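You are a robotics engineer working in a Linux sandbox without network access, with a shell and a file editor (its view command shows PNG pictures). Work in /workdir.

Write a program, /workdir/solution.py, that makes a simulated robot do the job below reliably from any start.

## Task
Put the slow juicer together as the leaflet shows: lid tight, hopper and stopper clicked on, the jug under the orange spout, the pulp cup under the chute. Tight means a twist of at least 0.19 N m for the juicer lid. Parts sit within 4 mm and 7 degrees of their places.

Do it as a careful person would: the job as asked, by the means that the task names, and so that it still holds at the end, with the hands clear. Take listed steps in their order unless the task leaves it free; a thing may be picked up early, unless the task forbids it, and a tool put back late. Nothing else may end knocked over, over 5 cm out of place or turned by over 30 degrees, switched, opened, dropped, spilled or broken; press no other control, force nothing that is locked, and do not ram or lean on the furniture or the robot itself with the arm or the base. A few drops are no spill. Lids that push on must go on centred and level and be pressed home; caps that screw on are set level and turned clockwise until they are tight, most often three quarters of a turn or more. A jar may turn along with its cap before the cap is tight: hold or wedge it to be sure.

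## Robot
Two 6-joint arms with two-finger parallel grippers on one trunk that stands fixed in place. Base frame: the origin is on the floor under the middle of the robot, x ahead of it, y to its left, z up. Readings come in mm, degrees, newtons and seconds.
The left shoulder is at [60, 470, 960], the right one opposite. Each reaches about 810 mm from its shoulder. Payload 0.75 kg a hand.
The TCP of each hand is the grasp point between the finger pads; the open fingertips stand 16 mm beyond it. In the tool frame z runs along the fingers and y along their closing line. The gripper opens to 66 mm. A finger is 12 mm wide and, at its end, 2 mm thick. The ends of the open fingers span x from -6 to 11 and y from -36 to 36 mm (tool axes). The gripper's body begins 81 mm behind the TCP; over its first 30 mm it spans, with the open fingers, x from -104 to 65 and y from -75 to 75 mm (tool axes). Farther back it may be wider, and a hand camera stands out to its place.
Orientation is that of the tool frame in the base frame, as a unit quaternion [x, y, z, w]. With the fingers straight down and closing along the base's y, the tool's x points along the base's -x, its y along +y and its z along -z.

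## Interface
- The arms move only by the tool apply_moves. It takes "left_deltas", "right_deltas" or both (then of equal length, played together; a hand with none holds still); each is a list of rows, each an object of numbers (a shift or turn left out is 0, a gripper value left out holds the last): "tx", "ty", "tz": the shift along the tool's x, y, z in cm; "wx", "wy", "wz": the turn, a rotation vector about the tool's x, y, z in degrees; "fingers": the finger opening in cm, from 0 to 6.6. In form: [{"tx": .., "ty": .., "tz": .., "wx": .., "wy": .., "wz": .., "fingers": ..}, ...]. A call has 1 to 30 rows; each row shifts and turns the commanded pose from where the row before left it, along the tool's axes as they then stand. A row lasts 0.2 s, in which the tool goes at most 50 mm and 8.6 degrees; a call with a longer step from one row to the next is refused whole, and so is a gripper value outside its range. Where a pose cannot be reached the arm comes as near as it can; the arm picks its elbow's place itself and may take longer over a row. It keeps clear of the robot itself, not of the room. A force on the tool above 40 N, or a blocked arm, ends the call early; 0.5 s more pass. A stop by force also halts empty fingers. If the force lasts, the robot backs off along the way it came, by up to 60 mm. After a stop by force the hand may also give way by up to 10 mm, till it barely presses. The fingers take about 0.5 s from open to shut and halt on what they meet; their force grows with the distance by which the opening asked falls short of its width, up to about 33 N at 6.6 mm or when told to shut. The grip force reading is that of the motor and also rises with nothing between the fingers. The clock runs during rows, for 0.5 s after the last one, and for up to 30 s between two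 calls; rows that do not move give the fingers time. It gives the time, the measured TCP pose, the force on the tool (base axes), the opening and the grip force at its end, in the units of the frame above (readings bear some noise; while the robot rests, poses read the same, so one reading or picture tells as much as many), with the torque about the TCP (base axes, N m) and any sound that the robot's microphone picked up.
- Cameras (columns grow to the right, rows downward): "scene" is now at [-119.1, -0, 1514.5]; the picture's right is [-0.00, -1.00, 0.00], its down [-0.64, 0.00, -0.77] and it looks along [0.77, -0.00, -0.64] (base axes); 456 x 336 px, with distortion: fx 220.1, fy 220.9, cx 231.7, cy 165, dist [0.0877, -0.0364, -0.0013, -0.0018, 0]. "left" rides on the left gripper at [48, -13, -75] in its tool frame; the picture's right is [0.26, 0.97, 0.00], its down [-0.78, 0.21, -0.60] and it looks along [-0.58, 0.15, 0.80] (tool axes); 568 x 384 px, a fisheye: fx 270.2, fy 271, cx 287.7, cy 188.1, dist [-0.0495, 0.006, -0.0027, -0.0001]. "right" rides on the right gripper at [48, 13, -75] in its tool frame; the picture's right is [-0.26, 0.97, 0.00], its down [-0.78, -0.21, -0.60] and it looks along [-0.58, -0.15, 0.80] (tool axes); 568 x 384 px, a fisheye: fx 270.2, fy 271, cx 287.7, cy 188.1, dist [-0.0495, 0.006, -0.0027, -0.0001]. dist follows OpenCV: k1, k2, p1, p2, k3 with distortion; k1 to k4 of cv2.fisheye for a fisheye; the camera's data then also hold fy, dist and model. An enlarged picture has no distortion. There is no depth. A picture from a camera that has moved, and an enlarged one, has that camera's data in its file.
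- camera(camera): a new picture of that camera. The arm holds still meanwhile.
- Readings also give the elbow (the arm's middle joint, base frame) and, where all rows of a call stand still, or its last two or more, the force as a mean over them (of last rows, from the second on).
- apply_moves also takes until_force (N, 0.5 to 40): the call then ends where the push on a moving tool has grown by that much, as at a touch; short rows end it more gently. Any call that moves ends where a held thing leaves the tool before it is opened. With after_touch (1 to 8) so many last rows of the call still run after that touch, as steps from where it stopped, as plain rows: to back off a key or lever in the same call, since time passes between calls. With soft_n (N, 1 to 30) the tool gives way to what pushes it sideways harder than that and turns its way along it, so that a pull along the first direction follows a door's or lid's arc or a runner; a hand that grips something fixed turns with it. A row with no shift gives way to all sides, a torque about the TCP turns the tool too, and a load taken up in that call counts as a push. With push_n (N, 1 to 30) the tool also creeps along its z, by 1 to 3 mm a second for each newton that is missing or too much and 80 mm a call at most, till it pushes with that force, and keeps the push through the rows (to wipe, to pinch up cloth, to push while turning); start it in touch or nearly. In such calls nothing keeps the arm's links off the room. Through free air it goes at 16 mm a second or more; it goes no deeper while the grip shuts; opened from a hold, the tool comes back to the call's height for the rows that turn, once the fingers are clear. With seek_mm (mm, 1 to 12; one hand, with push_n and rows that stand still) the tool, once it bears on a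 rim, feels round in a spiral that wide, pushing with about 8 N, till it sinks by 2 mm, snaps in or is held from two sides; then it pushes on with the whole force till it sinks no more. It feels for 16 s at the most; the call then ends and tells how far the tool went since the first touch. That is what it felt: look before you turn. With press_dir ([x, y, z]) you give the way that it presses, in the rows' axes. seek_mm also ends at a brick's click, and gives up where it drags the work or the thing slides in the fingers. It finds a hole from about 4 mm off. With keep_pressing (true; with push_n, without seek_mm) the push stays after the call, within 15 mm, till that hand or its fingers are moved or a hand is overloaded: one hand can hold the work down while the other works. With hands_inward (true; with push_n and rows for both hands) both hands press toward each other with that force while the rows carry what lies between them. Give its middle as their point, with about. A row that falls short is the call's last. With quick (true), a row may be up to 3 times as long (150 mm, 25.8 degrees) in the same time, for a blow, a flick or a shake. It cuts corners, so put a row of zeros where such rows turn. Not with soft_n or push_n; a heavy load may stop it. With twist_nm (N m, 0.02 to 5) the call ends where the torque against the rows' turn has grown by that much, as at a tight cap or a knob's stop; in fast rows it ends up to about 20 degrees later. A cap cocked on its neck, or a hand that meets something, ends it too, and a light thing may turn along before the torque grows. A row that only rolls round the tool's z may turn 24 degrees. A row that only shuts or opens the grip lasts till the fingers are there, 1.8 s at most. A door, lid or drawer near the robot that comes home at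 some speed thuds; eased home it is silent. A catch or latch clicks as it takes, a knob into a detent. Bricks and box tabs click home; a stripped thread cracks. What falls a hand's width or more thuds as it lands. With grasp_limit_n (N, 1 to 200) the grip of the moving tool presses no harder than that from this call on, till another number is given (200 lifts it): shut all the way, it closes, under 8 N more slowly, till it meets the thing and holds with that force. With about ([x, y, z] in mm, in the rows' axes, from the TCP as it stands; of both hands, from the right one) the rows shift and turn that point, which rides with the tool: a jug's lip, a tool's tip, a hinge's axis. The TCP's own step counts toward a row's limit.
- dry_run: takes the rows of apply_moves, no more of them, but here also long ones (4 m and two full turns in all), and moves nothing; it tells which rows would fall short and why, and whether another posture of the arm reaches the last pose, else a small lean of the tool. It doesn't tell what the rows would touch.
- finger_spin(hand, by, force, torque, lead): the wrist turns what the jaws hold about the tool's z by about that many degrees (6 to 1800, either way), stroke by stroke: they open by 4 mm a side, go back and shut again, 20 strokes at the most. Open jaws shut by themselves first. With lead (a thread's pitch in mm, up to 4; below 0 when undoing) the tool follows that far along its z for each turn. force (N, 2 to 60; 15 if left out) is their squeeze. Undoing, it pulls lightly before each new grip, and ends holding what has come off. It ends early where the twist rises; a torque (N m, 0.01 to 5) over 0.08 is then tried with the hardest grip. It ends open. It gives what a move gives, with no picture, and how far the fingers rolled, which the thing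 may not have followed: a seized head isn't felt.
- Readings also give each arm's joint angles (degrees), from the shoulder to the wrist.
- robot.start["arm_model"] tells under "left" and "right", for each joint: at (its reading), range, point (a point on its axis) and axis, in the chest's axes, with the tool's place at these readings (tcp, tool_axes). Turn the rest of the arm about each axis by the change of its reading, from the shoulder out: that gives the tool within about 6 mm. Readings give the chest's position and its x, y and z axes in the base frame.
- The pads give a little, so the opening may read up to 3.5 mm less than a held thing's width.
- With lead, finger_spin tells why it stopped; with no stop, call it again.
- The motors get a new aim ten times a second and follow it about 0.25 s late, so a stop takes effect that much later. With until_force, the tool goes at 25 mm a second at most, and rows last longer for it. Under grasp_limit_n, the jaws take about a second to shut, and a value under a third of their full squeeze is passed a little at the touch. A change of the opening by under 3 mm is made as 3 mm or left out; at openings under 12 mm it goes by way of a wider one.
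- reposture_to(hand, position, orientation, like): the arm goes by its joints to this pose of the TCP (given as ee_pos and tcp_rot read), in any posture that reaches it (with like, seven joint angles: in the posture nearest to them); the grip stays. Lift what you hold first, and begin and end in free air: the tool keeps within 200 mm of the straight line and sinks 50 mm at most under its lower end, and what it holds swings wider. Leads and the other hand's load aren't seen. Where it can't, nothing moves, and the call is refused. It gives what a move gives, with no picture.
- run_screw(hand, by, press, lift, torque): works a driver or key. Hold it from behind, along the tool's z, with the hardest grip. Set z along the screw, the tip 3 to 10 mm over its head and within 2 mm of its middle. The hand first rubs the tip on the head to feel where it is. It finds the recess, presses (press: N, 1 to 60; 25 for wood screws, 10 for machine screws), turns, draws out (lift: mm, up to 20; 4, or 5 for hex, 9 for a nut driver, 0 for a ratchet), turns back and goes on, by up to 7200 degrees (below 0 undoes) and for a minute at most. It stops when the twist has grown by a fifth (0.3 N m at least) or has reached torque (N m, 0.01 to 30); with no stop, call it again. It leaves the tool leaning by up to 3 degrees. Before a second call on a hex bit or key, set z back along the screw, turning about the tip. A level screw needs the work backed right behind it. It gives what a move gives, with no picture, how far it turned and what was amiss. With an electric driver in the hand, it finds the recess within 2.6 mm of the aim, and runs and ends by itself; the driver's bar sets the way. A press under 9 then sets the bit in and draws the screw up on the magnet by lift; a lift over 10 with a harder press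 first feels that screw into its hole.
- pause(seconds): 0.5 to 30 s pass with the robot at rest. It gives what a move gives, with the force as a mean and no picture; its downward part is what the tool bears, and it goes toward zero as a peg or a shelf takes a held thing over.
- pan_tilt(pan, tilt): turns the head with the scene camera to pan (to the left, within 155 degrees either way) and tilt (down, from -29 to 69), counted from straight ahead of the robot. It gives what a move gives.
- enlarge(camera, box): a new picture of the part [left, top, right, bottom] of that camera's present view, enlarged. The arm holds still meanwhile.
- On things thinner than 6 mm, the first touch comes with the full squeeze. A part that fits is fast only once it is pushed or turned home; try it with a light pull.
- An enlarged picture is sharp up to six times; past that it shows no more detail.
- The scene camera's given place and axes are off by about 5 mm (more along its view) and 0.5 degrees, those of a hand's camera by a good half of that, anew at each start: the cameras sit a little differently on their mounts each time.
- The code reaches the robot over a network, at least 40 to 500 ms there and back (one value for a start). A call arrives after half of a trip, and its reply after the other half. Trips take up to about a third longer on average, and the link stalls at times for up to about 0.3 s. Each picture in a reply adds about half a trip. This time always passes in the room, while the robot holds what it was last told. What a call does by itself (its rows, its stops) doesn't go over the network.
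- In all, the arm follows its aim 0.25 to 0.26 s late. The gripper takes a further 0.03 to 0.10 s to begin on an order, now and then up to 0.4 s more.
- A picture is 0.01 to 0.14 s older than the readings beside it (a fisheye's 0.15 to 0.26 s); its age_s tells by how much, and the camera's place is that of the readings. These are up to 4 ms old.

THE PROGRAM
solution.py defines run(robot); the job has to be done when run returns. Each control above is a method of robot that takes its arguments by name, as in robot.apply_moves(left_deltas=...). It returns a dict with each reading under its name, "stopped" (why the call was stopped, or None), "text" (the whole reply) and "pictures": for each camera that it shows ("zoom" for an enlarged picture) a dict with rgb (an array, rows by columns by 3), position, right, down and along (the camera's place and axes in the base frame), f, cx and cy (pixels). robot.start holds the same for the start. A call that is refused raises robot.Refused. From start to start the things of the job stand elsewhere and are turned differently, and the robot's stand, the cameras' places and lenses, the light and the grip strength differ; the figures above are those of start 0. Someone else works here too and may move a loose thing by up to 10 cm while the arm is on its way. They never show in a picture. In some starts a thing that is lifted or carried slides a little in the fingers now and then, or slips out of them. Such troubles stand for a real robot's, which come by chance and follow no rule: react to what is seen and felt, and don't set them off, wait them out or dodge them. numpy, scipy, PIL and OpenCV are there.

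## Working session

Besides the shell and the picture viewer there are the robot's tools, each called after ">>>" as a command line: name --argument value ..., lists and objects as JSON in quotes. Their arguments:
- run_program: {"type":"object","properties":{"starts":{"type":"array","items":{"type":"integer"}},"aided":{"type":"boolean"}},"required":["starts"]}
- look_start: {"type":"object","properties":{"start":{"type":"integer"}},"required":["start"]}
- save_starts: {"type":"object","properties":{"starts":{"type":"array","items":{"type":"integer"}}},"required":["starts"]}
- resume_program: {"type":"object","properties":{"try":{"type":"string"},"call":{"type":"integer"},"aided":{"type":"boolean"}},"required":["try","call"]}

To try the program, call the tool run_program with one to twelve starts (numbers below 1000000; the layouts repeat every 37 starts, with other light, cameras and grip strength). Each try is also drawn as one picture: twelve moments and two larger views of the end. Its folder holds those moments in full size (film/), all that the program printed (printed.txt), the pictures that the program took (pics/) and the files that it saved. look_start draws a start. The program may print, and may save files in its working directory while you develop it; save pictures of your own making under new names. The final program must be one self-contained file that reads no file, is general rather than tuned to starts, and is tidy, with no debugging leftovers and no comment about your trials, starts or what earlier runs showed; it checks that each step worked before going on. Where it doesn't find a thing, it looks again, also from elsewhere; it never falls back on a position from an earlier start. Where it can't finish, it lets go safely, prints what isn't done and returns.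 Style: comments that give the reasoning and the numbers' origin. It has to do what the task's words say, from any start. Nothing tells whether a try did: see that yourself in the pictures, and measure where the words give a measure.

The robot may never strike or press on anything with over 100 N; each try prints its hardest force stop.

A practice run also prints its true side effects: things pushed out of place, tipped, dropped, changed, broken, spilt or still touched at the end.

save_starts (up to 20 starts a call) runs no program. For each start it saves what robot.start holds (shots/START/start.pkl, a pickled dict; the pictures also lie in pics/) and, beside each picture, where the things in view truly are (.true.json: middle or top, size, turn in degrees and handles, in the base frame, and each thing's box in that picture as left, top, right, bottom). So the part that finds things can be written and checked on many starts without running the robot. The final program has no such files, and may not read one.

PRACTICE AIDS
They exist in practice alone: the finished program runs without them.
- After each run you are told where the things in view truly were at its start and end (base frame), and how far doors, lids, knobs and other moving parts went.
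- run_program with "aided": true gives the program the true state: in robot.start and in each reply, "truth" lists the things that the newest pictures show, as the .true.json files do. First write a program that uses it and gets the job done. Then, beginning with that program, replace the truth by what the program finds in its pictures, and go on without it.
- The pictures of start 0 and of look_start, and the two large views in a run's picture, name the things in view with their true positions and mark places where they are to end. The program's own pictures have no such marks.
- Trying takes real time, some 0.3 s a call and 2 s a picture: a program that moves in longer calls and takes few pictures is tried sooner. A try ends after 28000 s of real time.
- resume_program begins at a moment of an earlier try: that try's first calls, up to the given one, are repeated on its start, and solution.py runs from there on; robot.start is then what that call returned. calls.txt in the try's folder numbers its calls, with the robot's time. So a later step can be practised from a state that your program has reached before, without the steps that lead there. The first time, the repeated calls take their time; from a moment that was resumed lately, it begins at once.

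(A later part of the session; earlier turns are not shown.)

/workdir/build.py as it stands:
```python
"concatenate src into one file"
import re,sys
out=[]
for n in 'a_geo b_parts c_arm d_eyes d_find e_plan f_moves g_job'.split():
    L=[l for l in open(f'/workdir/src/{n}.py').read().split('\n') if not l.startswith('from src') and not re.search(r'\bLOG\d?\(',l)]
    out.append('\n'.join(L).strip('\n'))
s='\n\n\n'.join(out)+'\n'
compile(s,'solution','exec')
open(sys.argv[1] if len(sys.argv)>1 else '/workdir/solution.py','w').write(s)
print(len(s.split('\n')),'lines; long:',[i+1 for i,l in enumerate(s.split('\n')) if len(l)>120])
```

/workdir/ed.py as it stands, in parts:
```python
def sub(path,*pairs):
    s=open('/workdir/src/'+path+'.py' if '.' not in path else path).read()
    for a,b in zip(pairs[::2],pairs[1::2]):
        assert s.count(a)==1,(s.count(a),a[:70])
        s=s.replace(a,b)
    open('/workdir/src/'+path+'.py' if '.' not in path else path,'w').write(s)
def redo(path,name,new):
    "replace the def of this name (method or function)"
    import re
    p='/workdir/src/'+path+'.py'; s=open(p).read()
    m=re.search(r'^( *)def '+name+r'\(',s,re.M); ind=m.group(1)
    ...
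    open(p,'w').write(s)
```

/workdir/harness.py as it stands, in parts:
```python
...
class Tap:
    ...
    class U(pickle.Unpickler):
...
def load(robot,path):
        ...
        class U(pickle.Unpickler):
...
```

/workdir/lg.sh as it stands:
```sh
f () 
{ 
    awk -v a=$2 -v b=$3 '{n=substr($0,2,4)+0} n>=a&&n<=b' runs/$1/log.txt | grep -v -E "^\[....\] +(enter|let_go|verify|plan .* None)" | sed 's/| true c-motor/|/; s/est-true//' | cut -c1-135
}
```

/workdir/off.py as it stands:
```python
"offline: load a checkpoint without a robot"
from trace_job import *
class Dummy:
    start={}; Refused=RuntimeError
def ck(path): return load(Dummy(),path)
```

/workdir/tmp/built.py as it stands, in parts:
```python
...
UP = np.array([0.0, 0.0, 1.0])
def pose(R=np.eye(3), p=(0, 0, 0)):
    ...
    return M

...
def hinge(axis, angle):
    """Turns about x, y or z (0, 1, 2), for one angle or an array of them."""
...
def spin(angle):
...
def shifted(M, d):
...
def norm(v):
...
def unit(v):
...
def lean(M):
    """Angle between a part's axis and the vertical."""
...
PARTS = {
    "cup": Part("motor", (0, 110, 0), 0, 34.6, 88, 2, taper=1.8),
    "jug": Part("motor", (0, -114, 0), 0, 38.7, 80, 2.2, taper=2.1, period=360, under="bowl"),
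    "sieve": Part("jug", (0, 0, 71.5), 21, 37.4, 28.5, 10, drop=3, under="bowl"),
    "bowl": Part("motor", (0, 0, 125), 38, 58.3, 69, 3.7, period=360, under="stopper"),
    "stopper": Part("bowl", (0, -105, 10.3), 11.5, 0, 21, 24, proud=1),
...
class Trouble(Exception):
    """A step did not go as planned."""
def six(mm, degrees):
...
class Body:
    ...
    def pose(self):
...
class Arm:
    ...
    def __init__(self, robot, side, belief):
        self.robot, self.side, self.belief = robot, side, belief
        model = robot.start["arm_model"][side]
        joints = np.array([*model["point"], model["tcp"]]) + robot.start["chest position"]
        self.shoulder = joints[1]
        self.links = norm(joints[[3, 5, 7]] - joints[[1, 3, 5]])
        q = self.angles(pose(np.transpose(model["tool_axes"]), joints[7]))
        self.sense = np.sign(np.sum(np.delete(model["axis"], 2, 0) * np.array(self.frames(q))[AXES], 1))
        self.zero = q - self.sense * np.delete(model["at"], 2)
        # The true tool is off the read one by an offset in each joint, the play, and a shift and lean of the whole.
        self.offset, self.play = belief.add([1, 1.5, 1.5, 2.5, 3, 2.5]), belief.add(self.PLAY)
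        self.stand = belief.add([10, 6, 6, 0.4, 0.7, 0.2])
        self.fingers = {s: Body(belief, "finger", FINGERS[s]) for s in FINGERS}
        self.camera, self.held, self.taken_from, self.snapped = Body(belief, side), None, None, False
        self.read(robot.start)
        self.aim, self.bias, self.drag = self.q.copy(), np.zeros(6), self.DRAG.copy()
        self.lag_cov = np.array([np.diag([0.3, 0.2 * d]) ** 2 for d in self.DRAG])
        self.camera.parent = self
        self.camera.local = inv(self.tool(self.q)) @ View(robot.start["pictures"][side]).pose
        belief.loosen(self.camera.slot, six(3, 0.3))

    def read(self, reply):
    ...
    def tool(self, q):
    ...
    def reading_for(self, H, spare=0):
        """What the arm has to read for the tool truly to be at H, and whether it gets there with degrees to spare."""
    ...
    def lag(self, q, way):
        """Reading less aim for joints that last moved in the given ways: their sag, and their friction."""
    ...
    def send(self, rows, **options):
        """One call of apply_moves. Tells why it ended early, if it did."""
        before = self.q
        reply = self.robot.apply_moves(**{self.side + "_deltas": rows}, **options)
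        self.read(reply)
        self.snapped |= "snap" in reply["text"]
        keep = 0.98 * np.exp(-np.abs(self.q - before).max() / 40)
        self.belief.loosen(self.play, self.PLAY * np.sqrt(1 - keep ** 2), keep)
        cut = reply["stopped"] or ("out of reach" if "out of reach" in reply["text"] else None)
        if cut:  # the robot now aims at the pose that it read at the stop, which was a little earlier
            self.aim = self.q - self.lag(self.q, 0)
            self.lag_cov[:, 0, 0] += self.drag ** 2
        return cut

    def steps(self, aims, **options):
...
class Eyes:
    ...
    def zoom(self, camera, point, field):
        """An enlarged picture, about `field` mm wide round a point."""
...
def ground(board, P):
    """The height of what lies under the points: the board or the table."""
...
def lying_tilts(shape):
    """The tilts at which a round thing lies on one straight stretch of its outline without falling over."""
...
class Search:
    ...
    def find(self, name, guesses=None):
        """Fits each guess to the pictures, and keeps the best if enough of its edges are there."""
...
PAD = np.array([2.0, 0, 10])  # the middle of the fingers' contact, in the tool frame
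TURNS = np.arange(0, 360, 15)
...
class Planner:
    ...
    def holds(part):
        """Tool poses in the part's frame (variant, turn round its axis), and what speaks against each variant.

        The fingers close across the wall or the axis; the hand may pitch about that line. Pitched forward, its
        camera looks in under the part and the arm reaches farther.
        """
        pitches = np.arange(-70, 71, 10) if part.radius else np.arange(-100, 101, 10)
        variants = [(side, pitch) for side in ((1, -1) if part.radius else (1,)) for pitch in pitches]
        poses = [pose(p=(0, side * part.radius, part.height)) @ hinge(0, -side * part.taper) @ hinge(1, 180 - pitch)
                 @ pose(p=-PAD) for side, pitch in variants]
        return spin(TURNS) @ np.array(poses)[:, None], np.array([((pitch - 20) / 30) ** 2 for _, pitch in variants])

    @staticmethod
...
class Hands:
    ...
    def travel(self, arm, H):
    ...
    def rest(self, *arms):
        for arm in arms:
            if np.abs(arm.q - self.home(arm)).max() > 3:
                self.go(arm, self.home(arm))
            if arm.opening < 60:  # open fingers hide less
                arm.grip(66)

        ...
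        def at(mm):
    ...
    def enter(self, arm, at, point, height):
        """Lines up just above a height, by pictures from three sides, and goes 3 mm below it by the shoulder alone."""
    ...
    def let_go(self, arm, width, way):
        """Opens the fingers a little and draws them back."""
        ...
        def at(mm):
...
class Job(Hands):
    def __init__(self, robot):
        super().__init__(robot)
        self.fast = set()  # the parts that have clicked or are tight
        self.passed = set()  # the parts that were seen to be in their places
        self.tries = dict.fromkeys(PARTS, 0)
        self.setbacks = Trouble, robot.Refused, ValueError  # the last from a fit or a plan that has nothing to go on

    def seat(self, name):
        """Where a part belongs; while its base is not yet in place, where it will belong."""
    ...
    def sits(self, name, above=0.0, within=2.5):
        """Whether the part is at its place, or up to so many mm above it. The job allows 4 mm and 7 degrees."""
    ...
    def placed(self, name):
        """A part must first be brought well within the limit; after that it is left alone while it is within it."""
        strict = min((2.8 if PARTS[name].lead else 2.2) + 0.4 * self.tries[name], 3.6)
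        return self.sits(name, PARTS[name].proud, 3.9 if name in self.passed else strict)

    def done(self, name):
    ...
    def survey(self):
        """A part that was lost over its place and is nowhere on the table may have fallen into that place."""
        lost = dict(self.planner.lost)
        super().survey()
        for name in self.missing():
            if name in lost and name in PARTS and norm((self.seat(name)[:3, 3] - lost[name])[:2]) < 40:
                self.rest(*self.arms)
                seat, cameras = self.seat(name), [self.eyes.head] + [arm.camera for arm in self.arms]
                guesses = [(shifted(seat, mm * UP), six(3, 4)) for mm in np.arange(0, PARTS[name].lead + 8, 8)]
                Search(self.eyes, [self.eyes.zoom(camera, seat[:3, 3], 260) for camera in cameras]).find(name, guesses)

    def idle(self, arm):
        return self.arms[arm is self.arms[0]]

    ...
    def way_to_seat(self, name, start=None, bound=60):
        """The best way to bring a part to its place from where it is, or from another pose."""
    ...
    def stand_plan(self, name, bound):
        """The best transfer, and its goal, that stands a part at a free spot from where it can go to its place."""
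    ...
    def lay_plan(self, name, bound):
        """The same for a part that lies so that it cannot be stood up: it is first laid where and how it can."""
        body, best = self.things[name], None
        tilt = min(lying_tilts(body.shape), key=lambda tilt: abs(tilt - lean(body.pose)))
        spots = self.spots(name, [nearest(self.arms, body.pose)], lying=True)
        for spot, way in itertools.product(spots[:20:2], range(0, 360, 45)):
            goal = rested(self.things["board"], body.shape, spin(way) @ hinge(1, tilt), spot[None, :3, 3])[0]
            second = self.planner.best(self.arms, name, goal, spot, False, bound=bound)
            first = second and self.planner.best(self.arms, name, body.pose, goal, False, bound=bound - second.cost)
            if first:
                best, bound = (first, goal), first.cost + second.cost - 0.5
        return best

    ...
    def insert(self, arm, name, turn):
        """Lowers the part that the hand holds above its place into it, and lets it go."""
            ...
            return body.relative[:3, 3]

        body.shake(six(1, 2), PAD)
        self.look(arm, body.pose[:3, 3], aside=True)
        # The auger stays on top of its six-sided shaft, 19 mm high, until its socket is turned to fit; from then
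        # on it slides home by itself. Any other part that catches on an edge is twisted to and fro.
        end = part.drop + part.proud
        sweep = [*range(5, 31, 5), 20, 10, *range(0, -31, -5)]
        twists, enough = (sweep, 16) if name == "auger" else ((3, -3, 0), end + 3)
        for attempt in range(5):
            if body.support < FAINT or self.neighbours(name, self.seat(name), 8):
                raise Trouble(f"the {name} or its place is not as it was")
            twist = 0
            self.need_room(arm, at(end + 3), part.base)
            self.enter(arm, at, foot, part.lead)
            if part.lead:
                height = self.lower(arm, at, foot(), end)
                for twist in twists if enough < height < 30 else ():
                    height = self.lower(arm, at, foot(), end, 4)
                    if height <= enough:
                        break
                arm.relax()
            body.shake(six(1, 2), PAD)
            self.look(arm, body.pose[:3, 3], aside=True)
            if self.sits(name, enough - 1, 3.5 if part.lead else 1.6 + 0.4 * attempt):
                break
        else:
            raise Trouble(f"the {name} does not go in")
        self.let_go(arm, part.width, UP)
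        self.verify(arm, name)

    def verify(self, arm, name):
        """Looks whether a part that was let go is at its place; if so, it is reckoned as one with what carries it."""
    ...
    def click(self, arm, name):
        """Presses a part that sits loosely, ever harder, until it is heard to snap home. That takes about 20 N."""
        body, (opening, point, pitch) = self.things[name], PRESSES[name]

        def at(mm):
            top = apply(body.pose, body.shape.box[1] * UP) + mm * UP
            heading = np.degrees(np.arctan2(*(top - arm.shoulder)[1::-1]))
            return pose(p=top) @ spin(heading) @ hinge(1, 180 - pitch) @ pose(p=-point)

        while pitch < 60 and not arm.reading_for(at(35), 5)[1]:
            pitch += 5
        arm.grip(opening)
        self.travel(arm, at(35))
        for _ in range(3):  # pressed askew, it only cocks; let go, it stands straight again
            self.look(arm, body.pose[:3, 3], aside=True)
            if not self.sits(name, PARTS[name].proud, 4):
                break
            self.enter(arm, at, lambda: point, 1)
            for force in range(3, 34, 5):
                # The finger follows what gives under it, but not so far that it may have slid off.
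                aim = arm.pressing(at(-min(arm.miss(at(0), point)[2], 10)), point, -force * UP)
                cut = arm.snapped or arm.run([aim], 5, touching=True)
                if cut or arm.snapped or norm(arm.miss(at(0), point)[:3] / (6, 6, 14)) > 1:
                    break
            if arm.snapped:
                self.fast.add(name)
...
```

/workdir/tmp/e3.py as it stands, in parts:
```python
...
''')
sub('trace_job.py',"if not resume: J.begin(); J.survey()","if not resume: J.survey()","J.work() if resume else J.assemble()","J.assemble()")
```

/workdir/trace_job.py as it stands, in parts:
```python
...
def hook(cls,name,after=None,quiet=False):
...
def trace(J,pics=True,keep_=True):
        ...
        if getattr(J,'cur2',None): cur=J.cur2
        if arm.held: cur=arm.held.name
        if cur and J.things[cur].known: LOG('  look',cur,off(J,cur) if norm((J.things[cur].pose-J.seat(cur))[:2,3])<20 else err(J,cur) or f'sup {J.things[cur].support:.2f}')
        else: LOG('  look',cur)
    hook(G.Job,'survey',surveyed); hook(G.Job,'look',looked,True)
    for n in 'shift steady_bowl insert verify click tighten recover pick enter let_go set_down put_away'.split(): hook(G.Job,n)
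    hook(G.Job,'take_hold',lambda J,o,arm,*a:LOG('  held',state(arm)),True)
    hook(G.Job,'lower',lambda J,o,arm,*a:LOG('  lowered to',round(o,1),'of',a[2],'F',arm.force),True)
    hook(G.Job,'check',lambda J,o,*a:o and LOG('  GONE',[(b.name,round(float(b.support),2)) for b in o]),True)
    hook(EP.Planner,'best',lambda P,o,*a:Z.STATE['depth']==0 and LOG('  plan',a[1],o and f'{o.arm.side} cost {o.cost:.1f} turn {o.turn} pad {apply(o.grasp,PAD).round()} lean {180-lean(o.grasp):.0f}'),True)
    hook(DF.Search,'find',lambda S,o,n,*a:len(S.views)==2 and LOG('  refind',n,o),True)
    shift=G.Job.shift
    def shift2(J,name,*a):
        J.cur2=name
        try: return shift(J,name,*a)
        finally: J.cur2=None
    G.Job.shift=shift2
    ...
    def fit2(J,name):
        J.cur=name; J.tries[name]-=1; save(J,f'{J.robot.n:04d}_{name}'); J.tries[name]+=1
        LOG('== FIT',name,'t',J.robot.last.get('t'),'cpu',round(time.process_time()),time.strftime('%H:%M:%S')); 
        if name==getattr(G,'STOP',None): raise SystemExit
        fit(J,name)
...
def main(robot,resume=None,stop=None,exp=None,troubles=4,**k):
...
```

```bash
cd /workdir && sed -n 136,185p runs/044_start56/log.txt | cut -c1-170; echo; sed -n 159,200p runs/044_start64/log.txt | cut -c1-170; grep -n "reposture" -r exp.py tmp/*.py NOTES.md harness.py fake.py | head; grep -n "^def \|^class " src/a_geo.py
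```

```text
[ 314]     look stopper stopper: est-true [-3.2 -2.3 -0.5] lean 0.0/0 yaw -75.0/-153 foot 756.5/757.0 sup 0.89
[ 317]     look stopper stopper: est-true [-3.1 -2.1 -0.6] lean 0.1/0 yaw -75.0/-153 foot 756.4/757.0 sup 0.86
[ 320]    held gap 21.5 grip 33.2 F [ 0.   0.1 -1. ] q [ 38.1  66.6  46.9  23.5  42.7 -51.1]
[ 323]    look stopper stopper: est-true [-2.5 -0.5 -0.3] lean 1.2/1 yaw -75.3/-153 foot 798.7/799.0 sup 0.86
[ 324] steady_bowl 
[ 328]     look stopper off [ 1.3 -1.  40.9] lean 0.3 yaw -75 sup 0.86/0.82 | true c-motor [   1. -105.] foot 933.0 tilt 2
[ 331]     look stopper off [ 1.3 -1.1 40.8] lean 0.3 yaw -75 sup 0.87/0.86 | true c-motor [   1. -105.] foot 933.0 tilt 2
[ 333]    held gap 3.0 grip 33.9 F [-2.3  2.   0.4] q [-57.5  34.5  69.9  14.6  47.4 -36.5]
[ 333] insert right stopper -75 
[ 336]    look stopper off [ 3.6 -2.4 40.3] lean 0.1 yaw -74 sup 0.69/0.79 | true c-motor [   1. -106.] foot 933.0 tilt 2
[ 336]  enter right   11.5 
[ 340]     look stopper off [ 0.4  0.3 18.6] lean 0.3 yaw -75 sup 0.80/0.77 | true c-motor [  -2. -103.] foot 911.0 tilt 2
[ 347]     look stopper off [ 0.9  2.2 21.2] lean 1.5 yaw -74 sup 0.82/0.76 | true c-motor [  -2. -102.] foot 913.0 tilt 3
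[ 355]     look stopper off [ 1.2  1.3 20.6] lean 0.9 yaw -75 sup 0.80/0.77 | true c-motor [  -2. -103.] foot 913.0 tilt 2
[ 362]    lowered to 9.4 of 1.0 F [ 1.4 -3.4 17.8]
[ 364]    lowered to 9.6 of 1.0 F [ 1.5 -0.2 12.3]
[ 366]    lowered to 9.4 of 1.0 F [-4.2 -6.  10.5]
[ 368]    lowered to 9.3 of 1.0 F [ 1.1  0.9 13.6]
[ 372]    look stopper off [ 0.2  2.5 11.3] lean 0.6 yaw -76 sup 0.84/0.76 | true c-motor [  -3. -101.] foot 903.0 tilt 2
[ 372]  enter right   11.5 
[ 376]     look stopper off [-2.6  0.6 20.9] lean 0.4 yaw -75 sup 0.83/0.76 | true c-motor [  -6. -103.] foot 913.0 tilt 2
[ 384]     look stopper off [ 1.2  2.7 25.3] lean 1.9 yaw -75 sup 0.88/0.77 | true c-motor [  -2. -101.] foot 917.0 tilt 3
[ 393]     look stopper off [ 0.6  1.  18.6] lean 0.6 yaw -75 sup 0.80/0.77 | true c-motor [  -3. -102.] foot 911.0 tilt 1
[ 402]    lowered to 10.3 of 1.0 F [ 1.4  0.6 14.2]
[ 404]    lowered to 10.1 of 1.0 F [ 5.5  2.6 16.6]
[ 406]    lowered to 10.5 of 1.0 F [ 1.4  1.2 12.4]
[ 408]    lowered to 9.9 of 1.0 F [-0.6 -0.7 14. ]
[ 412]    look stopper off [ 1.6  4.7 11.2] lean 1.0 yaw -75 sup 0.82/0.76 | true c-motor [  -2. -100.] foot 904.0 tilt 2
[ 412]  enter right   11.5 
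[ 416]     look stopper off [-0.8  3.  21.5] lean 0.3 yaw -75 sup 0.81/0.77 | true c-motor [  -5. -102.] foot 913.0 tilt 2
[ 424]     look stopper off [-0.1  2.1 21.4] lean 0.4 yaw -75 sup 0.81/0.77 | true c-motor [  -4. -103.] foot 914.0 tilt 1
[ 432]     look stopper off [ 0.7  1.3 21.7] lean 0.8 yaw -75 sup 0.82/0.78 | true c-motor [  -3. -103.] foot 914.0 tilt 2
[ 441]    lowered to 9.9 of 1.0 F [ 1.7  0.3 16.7]
[ 443]    lowered to 9.9 of 1.0 F [-2.4 -2.2 10.8]
[ 445]    lowered to 10.1 of 1.0 F [ 3.7  1.5 13.8]
[ 447]    lowered to 10.0 of 1.0 F [ 2.3 -0.1 12.6]
[ 451]    look stopper off [ 2.3  2.5 11.2] lean 0.4 yaw -75 sup 0.85/0.75 | true c-motor [  -1. -102.] foot 903.0 tilt 2
[ 451]  enter right   11.5 
[ 455]     look stopper off [ 0.3  1.4 21.5] lean 0.6 yaw -75 sup 0.85/0.77 | true c-motor [  -3. -103.] foot 914.0 tilt 2
[ 463]     look stopper off [ 1.3  1.1 22.2] lean 0.6 yaw -77 sup 0.83/0.76 | true c-motor [  -3. -103.] foot 914.0 tilt 2
[ 471]     look stopper off [ 0.7  2.  22.5] lean 1.7 yaw -73 sup 0.87/0.77 | true c-motor [  -4. -102.] foot 914.0 tilt 3
[ 480]    lowered to 9.9 of 1.0 F [ 6.6  6.4 18.6]
[ 482]    lowered to 9.9 of 1.0 F [ 0.3  1.2 11.3]
[ 484]    lowered to 10.2 of 1.0 F [ 3.1  0.6 12.1]
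[ 486]    lowered to 10.1 of 1.0 F [-3.1 -4.7 11.2]
[ 490]    look stopper off [ 1.7  2.9 11.2] lean 0.5 yaw -76 sup 0.84/0.76 | true c-motor [  -2. -102.] foot 903.0 tilt 2
[ 490]  enter right   11.5 
[ 494]     look stopper off [-0.3 -0.1 21.4] lean 0.2 yaw -75 sup 0.83/0.76 | true c-motor [  -4. -105.] foot 913.0 tilt 2
[ 502]     look stopper off [ 0.2  2.9 23.5] lean 1.0 yaw -75 sup 0.86/0.77 | true c-motor [  -4. -102.] foot 915.0 tilt 3
[ 510]     look stopper off [ 0.9  1.7 19. ] lean 1.4 yaw -76 sup 0.81/0.76 | true c-motor [  -3. -103.] foot 911.0 tilt 3

[ 346] insert right stopper -30 
[ 349]    look stopper off [-2.9 -4.7 37.6] lean 0.3 yaw -29 sup 0.73/0.73 | true c-motor [  -4. -107.] foot 933.0 tilt 0
[ 349]  enter right   11.5 
[ 353]     look stopper off [-0.7  1.4 18.4] lean 0.3 yaw -30 sup 0.77/0.70 | true c-motor [  -2. -102.] foot 913.0 tilt 1
[ 361]     look stopper off [ 0.9  1.9 20.3] lean 1.7 yaw -31 sup 0.79/0.71 | true c-motor [  -1. -101.] foot 914.0 tilt 2
[ 369]     look stopper off [ 0.9  2.1 20.5] lean 1.0 yaw -29 sup 0.80/0.70 | true c-motor [  -1. -101.] foot 914.0 tilt 2
[ 378]    lowered to 8.5 of 1.0 F [-1.4 -0.9 14.8]
[ 380]    lowered to 8.4 of 1.0 F [-9.4 -8.9  7.7]
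[ 382]    lowered to 8.7 of 1.0 F [ 2.4  2.1 12.1]
[ 384]    lowered to 8.5 of 1.0 F [ 3.3  3.4 14.1]
[ 388]    look stopper off [ 0.5  2.4 11.2] lean 0.8 yaw -30 sup 0.76/0.70 | true c-motor [  -2. -102.] foot 903.0 tilt 2
[ 388]  enter right   11.5 
[ 392]     look stopper off [ 0.2  1.  17.9] lean 0.4 yaw -30 sup 0.78/0.70 | true c-motor [  -2. -103.] foot 911.0 tilt 2
[ 400]     look stopper off [ 0.2  1.1 18.3] lean 1.2 yaw -29 sup 0.80/0.71 | true c-motor [  -3. -103.] foot 911.0 tilt 2
[ 405]     look stopper off [ 0.3  1.2 18.6] lean 1.2 yaw -29 sup 0.80/0.70 | true c-motor [  -2. -103.] foot 912.0 tilt 2
[ 415]    lowered to 8.8 of 1.0 F [ 3.5  0.8 17.9]
[ 417]    lowered to 9.0 of 1.0 F [ 0.5 -1.3 14.1]
[ 419]    lowered to 9.3 of 1.0 F [-0.3 -1.6 12.6]
[ 421]    lowered to 9.3 of 1.0 F [ 1.   0.  11.8]
[ 425]    look stopper off [ 1.7  1.5 11.1] lean 1.2 yaw -30 sup 0.76/0.73 | true c-motor [  -1. -102.] foot 903.0 tilt 2
[ 425]  enter right   11.5 
[ 429]     look stopper off [-1.1 -1.  18.5] lean 0.1 yaw -29 sup 0.79/0.73 | true c-motor [  -4. -105.] foot 910.0 tilt 1
[ 437]     look stopper off [ 0.9  2.5 20.6] lean 1.3 yaw -30 sup 0.79/0.72 | true c-motor [  -2. -101.] foot 913.0 tilt 2
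[ 445]     look stopper off [ 1.   2.5 20.8] lean 1.3 yaw -31 sup 0.80/0.71 | true c-motor [  -1. -101.] foot 914.0 tilt 2
[ 451]    lowered to 9.6 of 1.0 F [ 4.7  3.5 17.4]
[ 453]    lowered to 9.7 of 1.0 F [-1.  -0.8 11. ]
[ 455]    lowered to 10.0 of 1.0 F [ 1.7  0.6 12.5]
[ 457]    lowered to 10.0 of 1.0 F [ 1.2  0.1 12.9]
[ 461]    look stopper off [ 1.6  1.7 11.1] lean 1.1 yaw -29 sup 0.75/0.72 | true c-motor [   0. -102.] foot 903.0 tilt 2
[ 461]  enter right   11.5 
[ 465]     look stopper off [ 1.4  0.9 20.5] lean 0.7 yaw -30 sup 0.79/0.73 | true c-motor [  -1. -103.] foot 913.0 tilt 2
[ 473]     look stopper off [ 0.3  2.2 20.8] lean 1.3 yaw -28 sup 0.79/0.72 | true c-motor [  -2. -101.] foot 913.0 tilt 2
[ 481]     look stopper off [ 0.5  2.2 21.8] lean 1.1 yaw -29 sup 0.80/0.73 | true c-motor [  -2. -101.] foot 914.0 tilt 2
[ 490]    lowered to 2.1 of 1.0 F [ 0.4 -4.5  9.9]
[ 494]    look stopper off [0.7 0.  2.2] lean 0.3 yaw -31 sup 0.94/0.73 | true c-motor [  -1. -103.] foot 895.0 tilt 0
[ 494]  let_go right 24 [0. 0. 1.] 
[ 496]  verify right stopper 
[ 499]     look stopper off [ 0.8 -0.1  0. ] lean 1.1 yaw -31 sup 0.89/0.75 | true c-motor [  -2. -104.] foot 894.0 tilt 0
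[ 499] click right stopper 
[ 504]    look stopper off [ 0.3 -0.4  0.3] lean 0.1 yaw -31 sup 0.91/0.75 | true c-motor [  -2. -104.] foot 894.0 tilt 0
[ 504]  enter right   1 
[ 508]     look stopper off [ 0.3 -0.5  0.3] lean 0.1 yaw -31 sup 0.88/0.76 | true c-motor [  -2. -105.] foot 894.0 tilt 0
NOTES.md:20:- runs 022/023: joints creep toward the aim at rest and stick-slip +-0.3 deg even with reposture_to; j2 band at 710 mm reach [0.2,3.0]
26:def pose(R=np.eye(3), p=(0, 0, 0)):
32:def inv(M):
36:def hinge(axis, angle):
45:def rot(v):
50:def rotvec(R):
54:def spin(angle):
58:def apply(M, P):
64:def shifted(M, d):
68:def nudged(M, twist):
73:def carry(p):
78:def gap(A, B):
83:def norm(v):
87:def unit(v):
91:def lean(M):
96:def yaw(M):
100:def wrap(angle, period=360):
110:def spaced(a, b, step):
115:class Lathe:
180:def ring(r, z, step):
186:class Hull:
224:def block(xs, ys, zs, radius=0.0, creases=False):
228:class Wire:
257:class Shape:
322:class View:
```

```bash
cd /workdir && sed -n 1,108p src/a_geo.py; cat harness.py | head -90; grep -n "reposture" -r runs/023*/*.py 2>/dev/null | head -3; ls runs/023*/ | head -20
```

```text
"""Puts the slow juicer together in the leaflet's order.

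The arms' readings are off by more than the parts' fits allow, so nothing is placed by the readings alone. Each
thing, finger and camera has a believed pose. At every look the edges of their measured shapes are laid onto the
pictures, which corrects the poses and the arms' errors together. A part is taken, lined up over its place by such
looks, lowered, let go and looked at again. What is amiss raises Trouble: the hands are emptied and drawn back, what
is missing is looked for, and the step is begun anew.
"""
import functools
import itertools
from dataclasses import dataclass

import cv2
import numpy as np
from scipy.spatial import ConvexHull
from scipy.spatial.transform import Rotation
from src.z_log import LOG, LOG2, LOG3

# ----------------------------------------------------------------------------
# Poses: 4 x 4 matrices, mm and degrees
# ----------------------------------------------------------------------------

UP = np.array([0.0, 0.0, 1.0])


def pose(R=np.eye(3), p=(0, 0, 0)):
    M = np.eye(4)
    M[:3, :3], M[:3, 3] = R, p
    return M


def inv(M):
    return pose(M[:3, :3].T, -M[:3, :3].T @ M[:3, 3])


def hinge(axis, angle):
    """Turns about x, y or z (0, 1, 2), for one angle or an array of them."""
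    a = np.radians(angle)
    M = np.zeros(np.shape(a) + (4, 4)) + np.eye(4)
    i, j = (axis + 1) % 3, (axis + 2) % 3
    M[..., i, i], M[..., i, j], M[..., j, i], M[..., j, j] = np.cos(a), -np.sin(a), np.sin(a), np.cos(a)
    return M


def rot(v):
    """Rotation matrix of a rotation vector."""
    return cv2.Rodrigues(np.radians(v))[0]


def rotvec(R):
    return Rotation.from_matrix(R).as_rotvec(degrees=True)


def spin(angle):
    return hinge(2, angle)


def apply(M, P):
    """Points P carried by the pose M; a stack of poses gives a stack of point sets."""
    shift = M[:3, 3] if M.ndim == 2 else M[..., None, :3, 3]
    return np.asarray(P, float) @ np.swapaxes(M[..., :3, :3], -1, -2) + shift


def shifted(M, d):
    return pose(p=d) @ M


def nudged(M, twist):
    """M shifted by twist[:3] and turned about its own origin by twist[3:] (base axes)."""
    return pose(rot(twist[3:]) @ M[:3, :3], M[:3, 3] + twist[:3])


def carry(p):
    """Turns a twist about the point p into the same motion as a twist about the origin."""
    return np.block([[np.eye(3), np.radians(np.cross(np.eye(3), p))], [np.zeros((3, 3)), np.eye(3)]])


def gap(A, B):
    """The twist that takes A to B."""
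    return np.r_[B[:3, 3] - A[:3, 3], rotvec(B[:3, :3] @ A[:3, :3].T)]


def norm(v):
    return np.sqrt(np.sum(np.square(v), axis=-1))


def unit(v):
    return v / np.maximum(norm(v), 1e-9)[..., None]


def lean(M):
    """Angle between a part's axis and the vertical."""
    return np.degrees(np.arccos(np.clip(M[2, 2], -1, 1)))


def yaw(M):
    return np.degrees(np.arctan2(M[1, 0] - M[0, 1], M[0, 0] + M[1, 1]))


def wrap(angle, period=360):
    return (angle + period / 2) % period - period / 2


# ----------------------------------------------------------------------------
# Solids. Each tells the distance of points from it (for clearance and for what
# hides what) and the edges that an eye sees of it: points, the direction
# across the edge, and whether the edge is an outline or a crease.
# ----------------------------------------------------------------------------
"""Practice only: call counting, checkpoints, overlays, truth."""
import sys, io, os
sys.path.insert(0,'/workdir')
from dbg import *
import src.b_parts as BP
KEYS={**{id(s):('S',n) for n,s in BP.SHAPES.items()},**{id(s):('F',n) for n,s in BP.FINGERS.items()}}
STD=('t:','chest','head','left joints','right joints')+tuple(h+'_'+k for h in('left','right') for k in('ee_pos','tcp_rot','wrist_force','mean force','torque','finger_gap','finger_force','joint angles','elbow'))
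class Tap:
    def __init__(s,robot,n=0):
        s.robot,s.n,s.start,s.Refused=robot,n,robot.start,robot.Refused
        s.truth=truths(robot.start.get('truth')); s.last=robot.start; s.verbose=False; s.log=[]; s.was=set()
    def __getattr__(s,name):
        def call(**kw):
            s.n+=1; r=getattr(s.robot,name)(**kw)
            new=truths(r.get('truth')); held=[a.held.name for a in s.__dict__.get('arms',[]) if a.held]
            for k,t in new.items():
                if k in s.truth and k not in held and k not in s.was:
                    d=np.array(t['centre'])-s.truth[k]['centre']
                    if norm(d)>4 or abs(t['tilt']-s.truth[k]['tilt'])>5: LOG('   MOVED',k,d,'tilt',s.truth[k]['tilt'],t['tilt'])
            s.was=(s.was-set(new))|set(held)
            s.truth.update(new)
            if 't' in r and 'left_ee_pos' in r: s.last=r
            extra=[l for l in r['text'].split('\n') if l and not l.startswith(STD+('stop',))]
            if name not in('camera','enlarge') and (extra or r['stopped']): LOG(f'   >> {name}',(r['stopped'] or '')[:75],extra)
            return r
        return call
def save(job,tag):
    class P(pickle.Pickler):
        def persistent_id(s,o):
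            if o is job.robot: return ('R',0)
            return KEYS.get(id(o))
    with open(f'ck_{tag}.pkl','wb') as f: pickle.dump(job.robot.n,f); P(f).dump(job)
def keep(job,views):
    class P(pickle.Pickler):
        def persistent_id(s,o):
            if o is job.robot: return ('R',0)
            if isinstance(o,View): 
                return ('V',{**o.lens,'rgb':np.uint8(np.round(o.lens['rgb']))},o.pose,o.on_camera,o.camera.name if o.camera else None) if o in views else ('V',{**o.lens,'rgb':np.zeros_like(o.lens['rgb'][...,:1],shape=(1,1,3)),'size':o.size},o.pose,o.on_camera,o.camera.name if o.camera else None)
            return KEYS.get(id(o))
    with open(f'look{job.robot.n:04d}.pkl','wb') as f: P(f).dump((job,views,job.robot.truth))
def fetch(path):
    made=[]
    class U(pickle.Unpickler):
        def find_class(s,m,n): return RuntimeError if n=='Refused' else super().find_class(m,n)
        def persistent_load(s,k):
            if k[0]=='V':
                v=View(k[1]); v.pose,v.on_camera=k[2],k[3]; v.size=k[1].get('size',v.size); made.append((v,k[4])); return v
            return None if k[0]=='R' else (BP.SHAPES if k[0]=='S' else BP.FINGERS)[k[1]]
    job,views,truth=U(open(path,'rb')).load()
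    cams={'scene':job.eyes.head,**{a.side:a.camera for a in job.arms}}
    for v,c in made: v.camera=cams.get(c)
    class R: pass
    job.robot=R(); job.robot.truth=truth
    return job,views
def load(robot,path):
    with open(path,'rb') as f:
        tap=Tap(robot,pickle.load(f))
        class U(pickle.Unpickler):
            def find_class(s,m,n): return robot.Refused if n=='Refused' else super().find_class(m,n)
            def persistent_load(s,k): return tap if k[0]=='R' else (BP.SHAPES if k[0]=='S' else BP.FINGERS)[k[1]]
        return U(f).load()
def spy(job):
    "save an overlay of every registration"
    import src.d_eyes as DE
    if hasattr(DE.Eyes,'plain'): return
    DE.Eyes.plain=DE.Eyes.register
    def register(self,views,only=None):
        if only: return self.plain(views,only)
        if os.environ.get('KEEP','1')=='1': keep(job,views)
        out=self.plain(views)
        return out
    DE.Eyes.register=register
def from_truth(job):
    T=job.robot.truth
    for n,b in job.things.items():
        if n in T: b.put(truepose(T[n]),[.7,.7,.2,.1,.1,.5] if n in('motor','board') else [2,2,.3,.3,.3,2])
def err(job,n):
    b=job.things[n]; t=job.robot.truth.get(n)
    if t is None: return ''
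    M=b.pose; c=apply(M,b.shape.middle*[0,0,1]+{'jug':(-16,0,0),'bowl':(0,-6,0)}.get(n,(0,0,0)))
    return f'{n}: est-true {(c-t["centre"]).round(1)} lean {lean(M):.1f}/{t["tilt"]} yaw {yaw(M):.1f}/{wrap(t["yaw"]+90):.0f} foot {M[2,3]:.1f}/{t["foot_top_z"][0]} sup {b.support:.2f}'
def state(a): return f'gap {a.opening} grip {a.reply[a.side+"_finger_force"]} F {a.force} q {a.q.round(1)}'

def watch_runs():
    "log every arm.run for the friction statistics"
    import src.c_arm as CA
    if hasattr(CA.Arm,'plain'): return
    CA.Arm.plain=CA.Arm.run
    def run(self,path,*a,**k):
        q0,w0=self.q.copy(),self.aim.copy(); out=self.plain(path,*a,**k)
12:        r=robot.reposture_to(hand='right',position=list(H[:3,3]),orientation=list(Rotation.from_matrix(H[:3,:3]).as_quat()),like=list(np.insert((q-R.zero)*R.sense,2,0))); R.reply=r; R.read(r)
calls.txt
film
film.png
pics
printed.txt
runs.txt
sends.txt
solution.py
```

```bash
cd /workdir && . ./lg.sh; awk '{n=substr($0,2,4)+0} n>=770' runs/044_start58/log.txt | cut -c1-150 | head -70; ls runs/044_start58/*.pkl | grep ck_
```

```text
[ 777]     look hopper off [ 0.5 -0.1  0.8] lean 0.1 yaw 90 sup 0.15/0.69 | true c-motor [-9. -8.] foot 984.0 tilt 25
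[ 789]    look hopper off [ 0.5 -0.1  0.8] lean 0.1 yaw 90 sup 0.15/0.73 | true c-motor [-9. -8.] foot 984.0 tilt 25
[ 789]  enter left   1 
[ 793]     look hopper off [ 0.5 -0.1  0.8] lean 0.1 yaw 90 sup 0.15/0.73 | true c-motor [-9. -8.] foot 984.0 tilt 25
[ 801]     look hopper off [ 0.5 -0.1  0.8] lean 0.1 yaw 90 sup 0.15/0.75 | true c-motor [-9. -8.] foot 984.0 tilt 25
[ 809]     look hopper off [ 0.5 -0.1  0.8] lean 0.1 yaw 90 sup 0.14/0.74 | true c-motor [-9. -8.] foot 984.0 tilt 25
[ 818]  verify left hopper 
[ 821]     look hopper off [ 0.5 -0.1  1. ] lean 0.1 yaw 90 sup 0.16/0.74 | true c-motor [-9. -8.] foot 984.0 tilt 25
[ 821]   !! Trouble('the hopper does not sit right')
[ 821] PRINT Trying again: the hopper does not sit right.
[ 821] recover 
[ 822]  let_go left 65.7 [0. 0. 1.] 
[ 825] == FIT hopper t 1358.0 cpu 211 06:04:39
[ 825] click left hopper 
[ 830]     GONE [('hopper', 0.2)]
[ 831]     refind hopper False
[ 831]    look hopper
[ 831]  verify left hopper 
[ 831]   !! Trouble('the hopper is not where it was')
[ 831] PRINT Trying again: the hopper is not where it was.
[ 831] recover 
[ 832]  let_go left 65.7 [0. 0. 1.] 
[ 835] survey 
[ 865]  !! TypeError('trace.<locals>.<lambda>() takes 3 positional arguments but 4 were given')
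[ 865] Traceback (most recent call last):
[ 865] END t 1460.1 cpu 248 06:06:17
runs/044_start58/ck_0016_cup.pkl
runs/044_start58/ck_0070_jug.pkl
runs/044_start58/ck_0121_sieve.pkl
runs/044_start58/ck_0175_bowl.pkl
runs/044_start58/ck_0230_stopper.pkl
runs/044_start58/ck_0364_cage.pkl
runs/044_start58/ck_0421_strainer.pkl
runs/044_start58/ck_0479_auger.pkl
runs/044_start58/ck_0546_lid.pkl
runs/044_start58/ck_0663_hopper.pkl
runs/044_start58/ck_0825_hopper.pkl
```

```bash
cd /workdir && cat > tmp/e.py <<'EOF'
from ed import *
sub('c_arm',
'''        self.aim, self.bias, self.drag = self.q.copy(), np.zeros(6), self.DRAG.copy()
''','''        self.aim, self.adrift, self.bias, self.drag = self.q.copy(), False, np.zeros(6), self.DRAG.copy()
''',
'''        if cut:  # the robot now aims at the pose that it read at the stop, which was a little earlier
            self.aim = self.q - self.lag(self.q, 0)
            self.lag_cov[:, 0, 0] += self.drag ** 2
        return cut
''','''        if cut:  # the robot now aims at the pose that it read at the stop; a joint has since sagged by what friction let
            self.bias, self.adrift = np.zeros(6), True
            self.aim = self.q - np.clip(0, self.lag(self.q, 1), self.lag(self.q, -1))
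            self.lag_cov[:, 0, 0] += self.drag ** 2
        return cut

    def renew_aim(self):
        """Rows are only steps, so a stop leaves the robot's aim in doubt. A pose that is given outright ends that."""
        H, like = self.tool(self.aim), np.insert((self.aim - self.zero) * self.sense, 2, 0)
        self.bias, self.adrift = np.zeros(6), False
        self.read(self.robot.reposture_to(hand=self.side, position=H[:3, 3].tolist(), like=like.tolist(),
                                          orientation=Rotation.from_matrix(H[:3, :3]).as_quat().tolist()))
''')
sub('f_moves',
'''            if arm.opening < 60:  # open fingers hide less
''','''            if arm.adrift:
                arm.renew_aim()
            if arm.opening < 60:  # open fingers hide less
''')
sub('e_plan',
'''        camera looks in under the part and the arm reaches farther.
        """
        pitches = np.arange(-70, 71, 10) if part.radius else np.arange(-100, 101, 10)
        variants = [(side, pitch) for side in ((1, -1) if part.radius else (1,)) for pitch in pitches]
        poses = [pose(p=(0, side * part.radius, part.height)) @ hinge(0, -side * part.taper) @ hinge(1, 180 - pitch)
                 @ pose(p=-PAD) for side, pitch in variants]
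        return spin(TURNS) @ np.array(poses)[:, None], np.array([((pitch - 20) / 30) ** 2 for _, pitch in variants])
''','''        camera looks in under the part and the arm reaches farther. A part that stands on its head is taken from
        its foot's end, and 5 mm nearer to that, so that the fingertips stay off the ground.
        """
        pitches = range(-70, 71, 10) if part.radius else [*range(-100, 101, 10), *range(120, 241, 15)]
        variants = [(side, pitch) for side in ((1, -1) if part.radius else (1,)) for pitch in pitches]
        poses = [pose(p=(0, side * part.radius, part.height - 5 * (pitch > 100))) @ hinge(0, -side * part.taper)
                 @ hinge(1, 180 - pitch) @ pose(p=-PAD) for side, pitch in variants]
        awkward = [min((pitch - 20) / 30, 4) ** 2 for _, pitch in variants]
        return spin(TURNS) @ np.array(poses)[:, None], np.array(awkward)
''')
sub('g_job',
'''        self.tries = dict.fromkeys(PARTS, 0)
''','''        self.tries, self.placings = dict.fromkeys(PARTS, 0), dict.fromkeys(PARTS, 0)
''',
'''        strict = min((2.8 if PARTS[name].lead else 2.2) + 0.4 * self.tries[name], 3.6)
        return self.sits(name, PARTS[name].proud, 3.9 if name in self.passed else strict)
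''','''        strict = min((2.8 if PARTS[name].lead else 2.0) + 0.4 * self.placings[name], 3.5)
        return self.sits(name, PARTS[name].proud, min(strict + 0.9 * (name in self.passed), 3.9))
''',
'''        """A part that was lost over its place and is nowhere on the table may have fallen into that place."""
''','''        """A part that was lost over its place and is nowhere on the table may have fallen into it, or lie cocked."""
''',
'''                guesses = [(shifted(seat, mm * UP), six(3, 4)) for mm in np.arange(0, PARTS[name].lead + 8, 8)]
                Search(self.eyes, [self.eyes.zoom(camera, seat[:3, 3], 260) for camera in cameras]).find(name, guesses)
''','''                guesses = [(shifted(seat, mm * UP), six(3, 4)) for mm in np.arange(0, PARTS[name].lead + 8, 8)]
                guesses += [(shifted(seat, PARTS[name].lead * UP) @ spin(way) @ hinge(1, tilt) @ spin(-way), six(5, 5))
                            for tilt in (12, 24) for way in range(0, 360, 45)]
                Search(self.eyes, [self.eyes.zoom(camera, seat[:3, 3], 260) for camera in cameras]).find(name, guesses)
''',
'''        """The same for a part that lies so that it cannot be stood up: it is first laid where and how it can."""
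        body, best = self.things[name], None
        tilt = min(lying_tilts(body.shape), key=lambda tilt: abs(tilt - lean(body.pose)))
''','''        """The same for a part that cannot be stood up from how it lies: it is first laid on its side so that it can."""
        body, best = self.things[name], None
        tilt = min(lying_tilts(body.shape), key=lambda tilt: abs(tilt - min(lean(body.pose), 110)))
''',
'''        twists, enough = (sweep, 16) if name == "auger" else ((3, -3, 0), end + 3)
''','''        twists, enough = (sweep, 16) if name == "auger" else ((3, -3, 0), end + 3)
        allowance = np.zeros(3)
''',
'''            self.enter(arm, at, foot, part.lead)
''','''            self.enter(arm, lambda mm: shifted(at(mm), allowance), foot, part.lead)
''',
'''                break
        else:
            raise Trouble(f"the {name} does not go in")
        self.let_go(arm, part.width, UP)
''','''                break
            # Pressed on a rim, it slides the same way each time. Begun a little to the other side, it passes the hole.
            off = (body.pose - self.seat(name))[:3, 3] * [1, 1, 0]
            allowance = -unit(off) * min(0.4 * norm(off), 1.1) * bool(part.lead)
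        else:
            raise Trouble(f"the {name} does not go in")
        self.placings[name] += 1
        self.let_go(arm, part.width, UP)
''',
'''not arm.reading_for(at(35), 5)[1]:''','''not arm.reading_for(at(45), 5)[1]:''',
'''        self.travel(arm, at(35))
''','''        self.travel(arm, at(45))
''',
'''            if not self.sits(name, PARTS[name].proud, 4):
                break
''','''            if body.support < 0.35 or not self.sits(name, PARTS[name].proud, 4):
                break
''')
sub('harness.py','''        return U(f).load()
def spy''','''        J=U(f).load()
        J.__dict__.setdefault('placings',{n:int(n in J.passed) for n in J.tries})
        for a in J.arms: a.__dict__.setdefault('adrift',True)
        return J
def spy''')
sub('trace_job.py','''    hook(G.Job,'check',''','''    hook(G.Arm,'renew_aim',lambda A,o:LOG('  q-aim',(A.q-A.aim).round(2)))
    hook(G.Job,'check',''',"LOG('== FIT',name,'t',","LOG('== FIT',name,'bias',J.arms[0].bias.round(1),J.arms[1].bias.round(1),'t',")
EOF
PYTHONPATH=. python3 tmp/e.py && ./py lint.py; python3 build.py tmp/built.py; awk 'length>120' tmp/built.py
cat > tmp/t.py <<'EOF'
from off import *
import time
J=ck('runs/044_start25/ck_0278_stopper.pkl')
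b=J.things['stopper']; print(b.pose.round(1), lean(b.pose))
t=time.time(); print(J.way_to_seat('stopper'), time.time()-t)
t=time.time(); print(J.stand_plan('stopper',70), time.time()-t)
t=time.time(); p=J.lay_plan('stopper',70); print(p, time.time()-t)
if p:
    print(p[0].arm.side, 180-lean(b.pose@p[0].grasp), 180-lean(p[1]@spin(p[0].turn)@p[0].grasp))
EOF
./py tmp/t.py
```

```text
src.b_parts top side
src.b_parts top z
src.b_parts top x
src.b_parts top y
2208 lines; long: [777]
        if cut:  # the robot now aims at the pose that it read at the stop; a joint has since sagged by what friction let
[[ -1.    0.    0.  350.3]
 [  0.    1.   -0.  513.7]
 [ -0.   -0.   -1.  773. ]
 [  0.    0.    0.    1. ]] 179.49761523624636
None 0.03397822380065918
None 8.395624876022339
(Transfer(arm=<src.c_arm.Arm object at 0x7fc46f679400>, grasp=array([[ 0.  , -1.  , -0.  ,  0.  ],
       [ 0.71,  0.  , -0.71,  5.66],
       [ 0.71,  0.  ,  0.71,  7.51],
       [ 0.  ,  0.  ,  0.  ,  1.  ]]), turn=np.int64(90), cost=np.float64(32.74423024371718)), array([[  0.  ,   0.71,   0.71, 424.37],
       [ -0.  ,   0.71,  -0.71, 429.62],
       [ -1.  ,   0.  ,   0.  , 768.78],
       [  0.  ,   0.  ,   0.  ,   1.  ]])) 30.31587505340576
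left 45.05027174448307 45.0
```

```bash
cd /workdir && cat > tmp/e.py <<'EOF'
from ed import *
sub('c_arm','''# the robot now aims at the pose that it read at the stop; a joint has since sagged by what friction let''','''# the robot now aims at the pose that it read at the stop, and the joints have since sagged from it''')
EOF
PYTHONPATH=. python3 tmp/e.py; cat > solution.py <<'EOF'
import os, sys
os.environ['OMP_NUM_THREADS']=os.environ['OPENBLAS_NUM_THREADS']='1'
sys.path.insert(0,'/workdir')
from trace_job import *
def run(robot):
    main(robot,resume='/workdir/runs/044_start25/ck_0278_stopper.pkl',stop='cage',troubles=6)
EOF
```

```text
(no output)
```

>>> resume_program --try "044_start25" --call 278 --aided true

```text
start 25: the program ran to its end; ended at 723 s after 159 calls; force stops 0; side effects: none; picture: runs/045_start25/film.png
truly, at the start (base frame, mm): juice jug middle [448.0, -373.0, 796.0], turned -87.0 degrees; froth sieve middle [378.0, -124.0, 772.0], turned 59.0 degrees; pulp cup middle [412.0, 452.0, 807.0], turned 176.0 degrees; juicer bowl middle [604.0, 69.0, 796.0], turned -90.0 degrees; wiper cage middle [604.0, 265.0, 788.0], turned -90.0 degrees; juicer strainer middle [586.0, 440.0, 791.0], turned -65.0 degrees; juicer auger middle [476.0, 292.0, 794.0], turned -90.0 degrees; juicer pusher middle [350.0, 332.0, 807.0], turned -104.0 degrees; spout stopper middle [331.0, 516.0, 759.0], turned 127.0 degrees; juicer lid middle [604.0, -145.0, 794.0], turned -90.0 degrees; juicer hopper middle [635.0, -277.0, 782.0], turned -85.0 degrees; juicer motor middle [421.0, 70.0, 838.0], turned -90.0 degrees; long bamboo board middle [506.0, 70.0, 751.0], turned -90.0 degrees
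truly, at the end (base frame, mm): juice jug middle [406.0, -43.0, 803.0], turned -87.0 degrees; froth sieve middle [422.0, -43.0, 844.0], turned 62.0 degrees; pulp cup middle [420.0, 179.0, 807.0], turned 128.0 degrees; juicer bowl middle [420.0, 65.0, 921.0], turned -90.0 degrees; wiper cage middle [604.0, 265.0, 788.0], turned -90.0 degrees; juicer strainer middle [586.0, 440.0, 791.0], turned -65.0 degrees; juicer auger middle [476.0, 292.0, 794.0], turned -90.0 degrees; juicer pusher middle [350.0, 332.0, 807.0], turned -104.0 degrees; spout stopper middle [420.0, -34.0, 906.0], turned 130.0 degrees; juicer lid middle [604.0, -145.0, 794.0], turned -90.0 degrees; juicer hopper middle [635.0, -277.0, 782.0], turned -85.0 degrees
```

```bash
cd /workdir && . ./lg.sh; f 045_start25 278 440 | grep -v "look" | head -30; cat > solution.py <<'EOF'
import os, sys
os.environ['OMP_NUM_THREADS']=os.environ['OPENBLAS_NUM_THREADS']='1'
sys.path.insert(0,'/workdir')
from trace_job import *
def run(robot):
    main(robot,resume='/workdir/runs/044_start58/ck_0825_hopper.pkl',troubles=6)
EOF
```

```text
[ 278] == FIT stopper bias [ 0.4  0.1  0.4 -0.5 -0.1  0.6] [-0.8  0.1  0.4  0.8  0.  -1. ] t 411.3 cpu 1 06:28:54
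[ 278] shift stopper 
[ 278]  pick left stopper [0. 6. 8.] 
[ 287]     held gap 21.4 grip 32.9 F [0.7 0.8 0.6] q [ 35.7  44.4 112.2 -40.6  62.3 154.2]
[ 290]  set_down left [424. 430. 769.] 
[ 297]     lowered to 0.5 of 0 F [-4.8 -1.7  7.2]
[ 304]  renew_aim 
[ 305]    q-aim [ 0.32  0.24  0.75 -0.04  0.    0.2 ]
[ 306] shift stopper 
[ 306]  pick left stopper [ 0.  9. 26.] 
[ 316]     held gap 21.4 grip 33.2 F [ 2.9 -0.7  0.3] q [ -18.6   56.2   76.1   18.6   84.8 -164.7]
[ 319]  set_down left [ 366. -139.  757.] 
[ 331]     lowered to 1.1 of 0 F [-3.9  2.4 11.6]
[ 339]   plan stopper right cost 1.0 turn -285 pad [ 0.  0. 21.] lean 20
[ 339] pick right stopper [-1.  1. 31.] 
[ 349]    held gap 21.4 grip 33.5 F [-0.5 -1.5 -0.4] q [ 55.5  39.6  97.4 -27.   34.3  82.1]
[ 353] steady_bowl 
[ 362]    held gap 3.2 grip 32.7 F [ 6.8 -5.8  1.5] q [-45.4  27.6  81.6  12.4  42.3 -26.7]
[ 362] insert right stopper -285 
[ 380]    lowered to 0.6 of 1.0 F [1.  1.1 5.1]
[ 389] click right stopper 
[ 423]     >> apply_moves  ['heard: snap']
[ 435] renew_aim 
[ 436]   q-aim [-0.28  0.35  0.44  0.06  0.23 -0.39]
[ 437] == FIT cage bias [-0.2  0.3  0.3  0.2 -0.2  0.1] [0. 0. 0. 0. 0. 0.] t 722.8 cpu 81 06:35:07
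[ 437] END t 722.8 cpu 81 06:35:07
```

>>> resume_program --try "044_start58" --call 825 --aided true

```text
start 58: the program ran to its end; ended at 1680 s after 199 calls; force stops 0; side effects: none; picture: runs/046_start58/film.png
truly, at the start (base frame, mm): juice jug middle [367.0, -367.0, 803.0], turned -31.0 degrees; froth sieve middle [323.0, -197.0, 772.0], turned 7.0 degrees; pulp cup middle [337.0, 397.0, 807.0], turned 72.0 degrees; juicer bowl middle [554.0, 19.0, 796.0], turned -90.0 degrees; wiper cage middle [554.0, 215.0, 788.0], turned -90.0 degrees; juicer strainer middle [643.0, 396.0, 786.0], turned 114.0 degrees; juicer auger middle [410.0, 251.0, 794.0], turned 13.0 degrees; juicer pusher middle [328.0, 242.0, 807.0], turned -90.0 degrees; spout stopper middle [408.0, 447.0, 759.0], turned -87.0 degrees; juicer lid middle [554.0, -195.0, 794.0], turned -90.0 degrees; juicer hopper middle [515.0, -410.0, 770.0], turned -65.0 degrees; juicer motor middle [371.0, 20.0, 838.0], turned -90.0 degrees; long bamboo board middle [456.0, 20.0, 751.0], turned -90.0 degrees
truly, at the end (base frame, mm): juice jug middle [353.0, -92.0, 803.0], turned -92.0 degrees; froth sieve middle [370.0, -93.0, 844.0], turned 5.0 degrees; pulp cup middle [373.0, 130.0, 807.0], turned 58.0 degrees; juicer bowl middle [370.0, 15.0, 921.0], turned -90.0 degrees; wiper cage middle [369.0, 21.0, 921.0], turned -90.0 degrees; juicer strainer middle [371.0, 21.0, 924.0], turned 57.0 degrees; juicer pusher middle [371.0, 21.0, 1021.0], turned -151.0 degrees; spout stopper middle [369.0, -84.0, 906.0], turned -85.0 degrees; juicer lid middle [370.0, 21.0, 983.0], turned -16.0 degrees; juicer hopper middle [370.0, 21.0, 1031.0], turned 89.0 degrees
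Trying again: the hopper is not where it was.
The juicer is put together.
```

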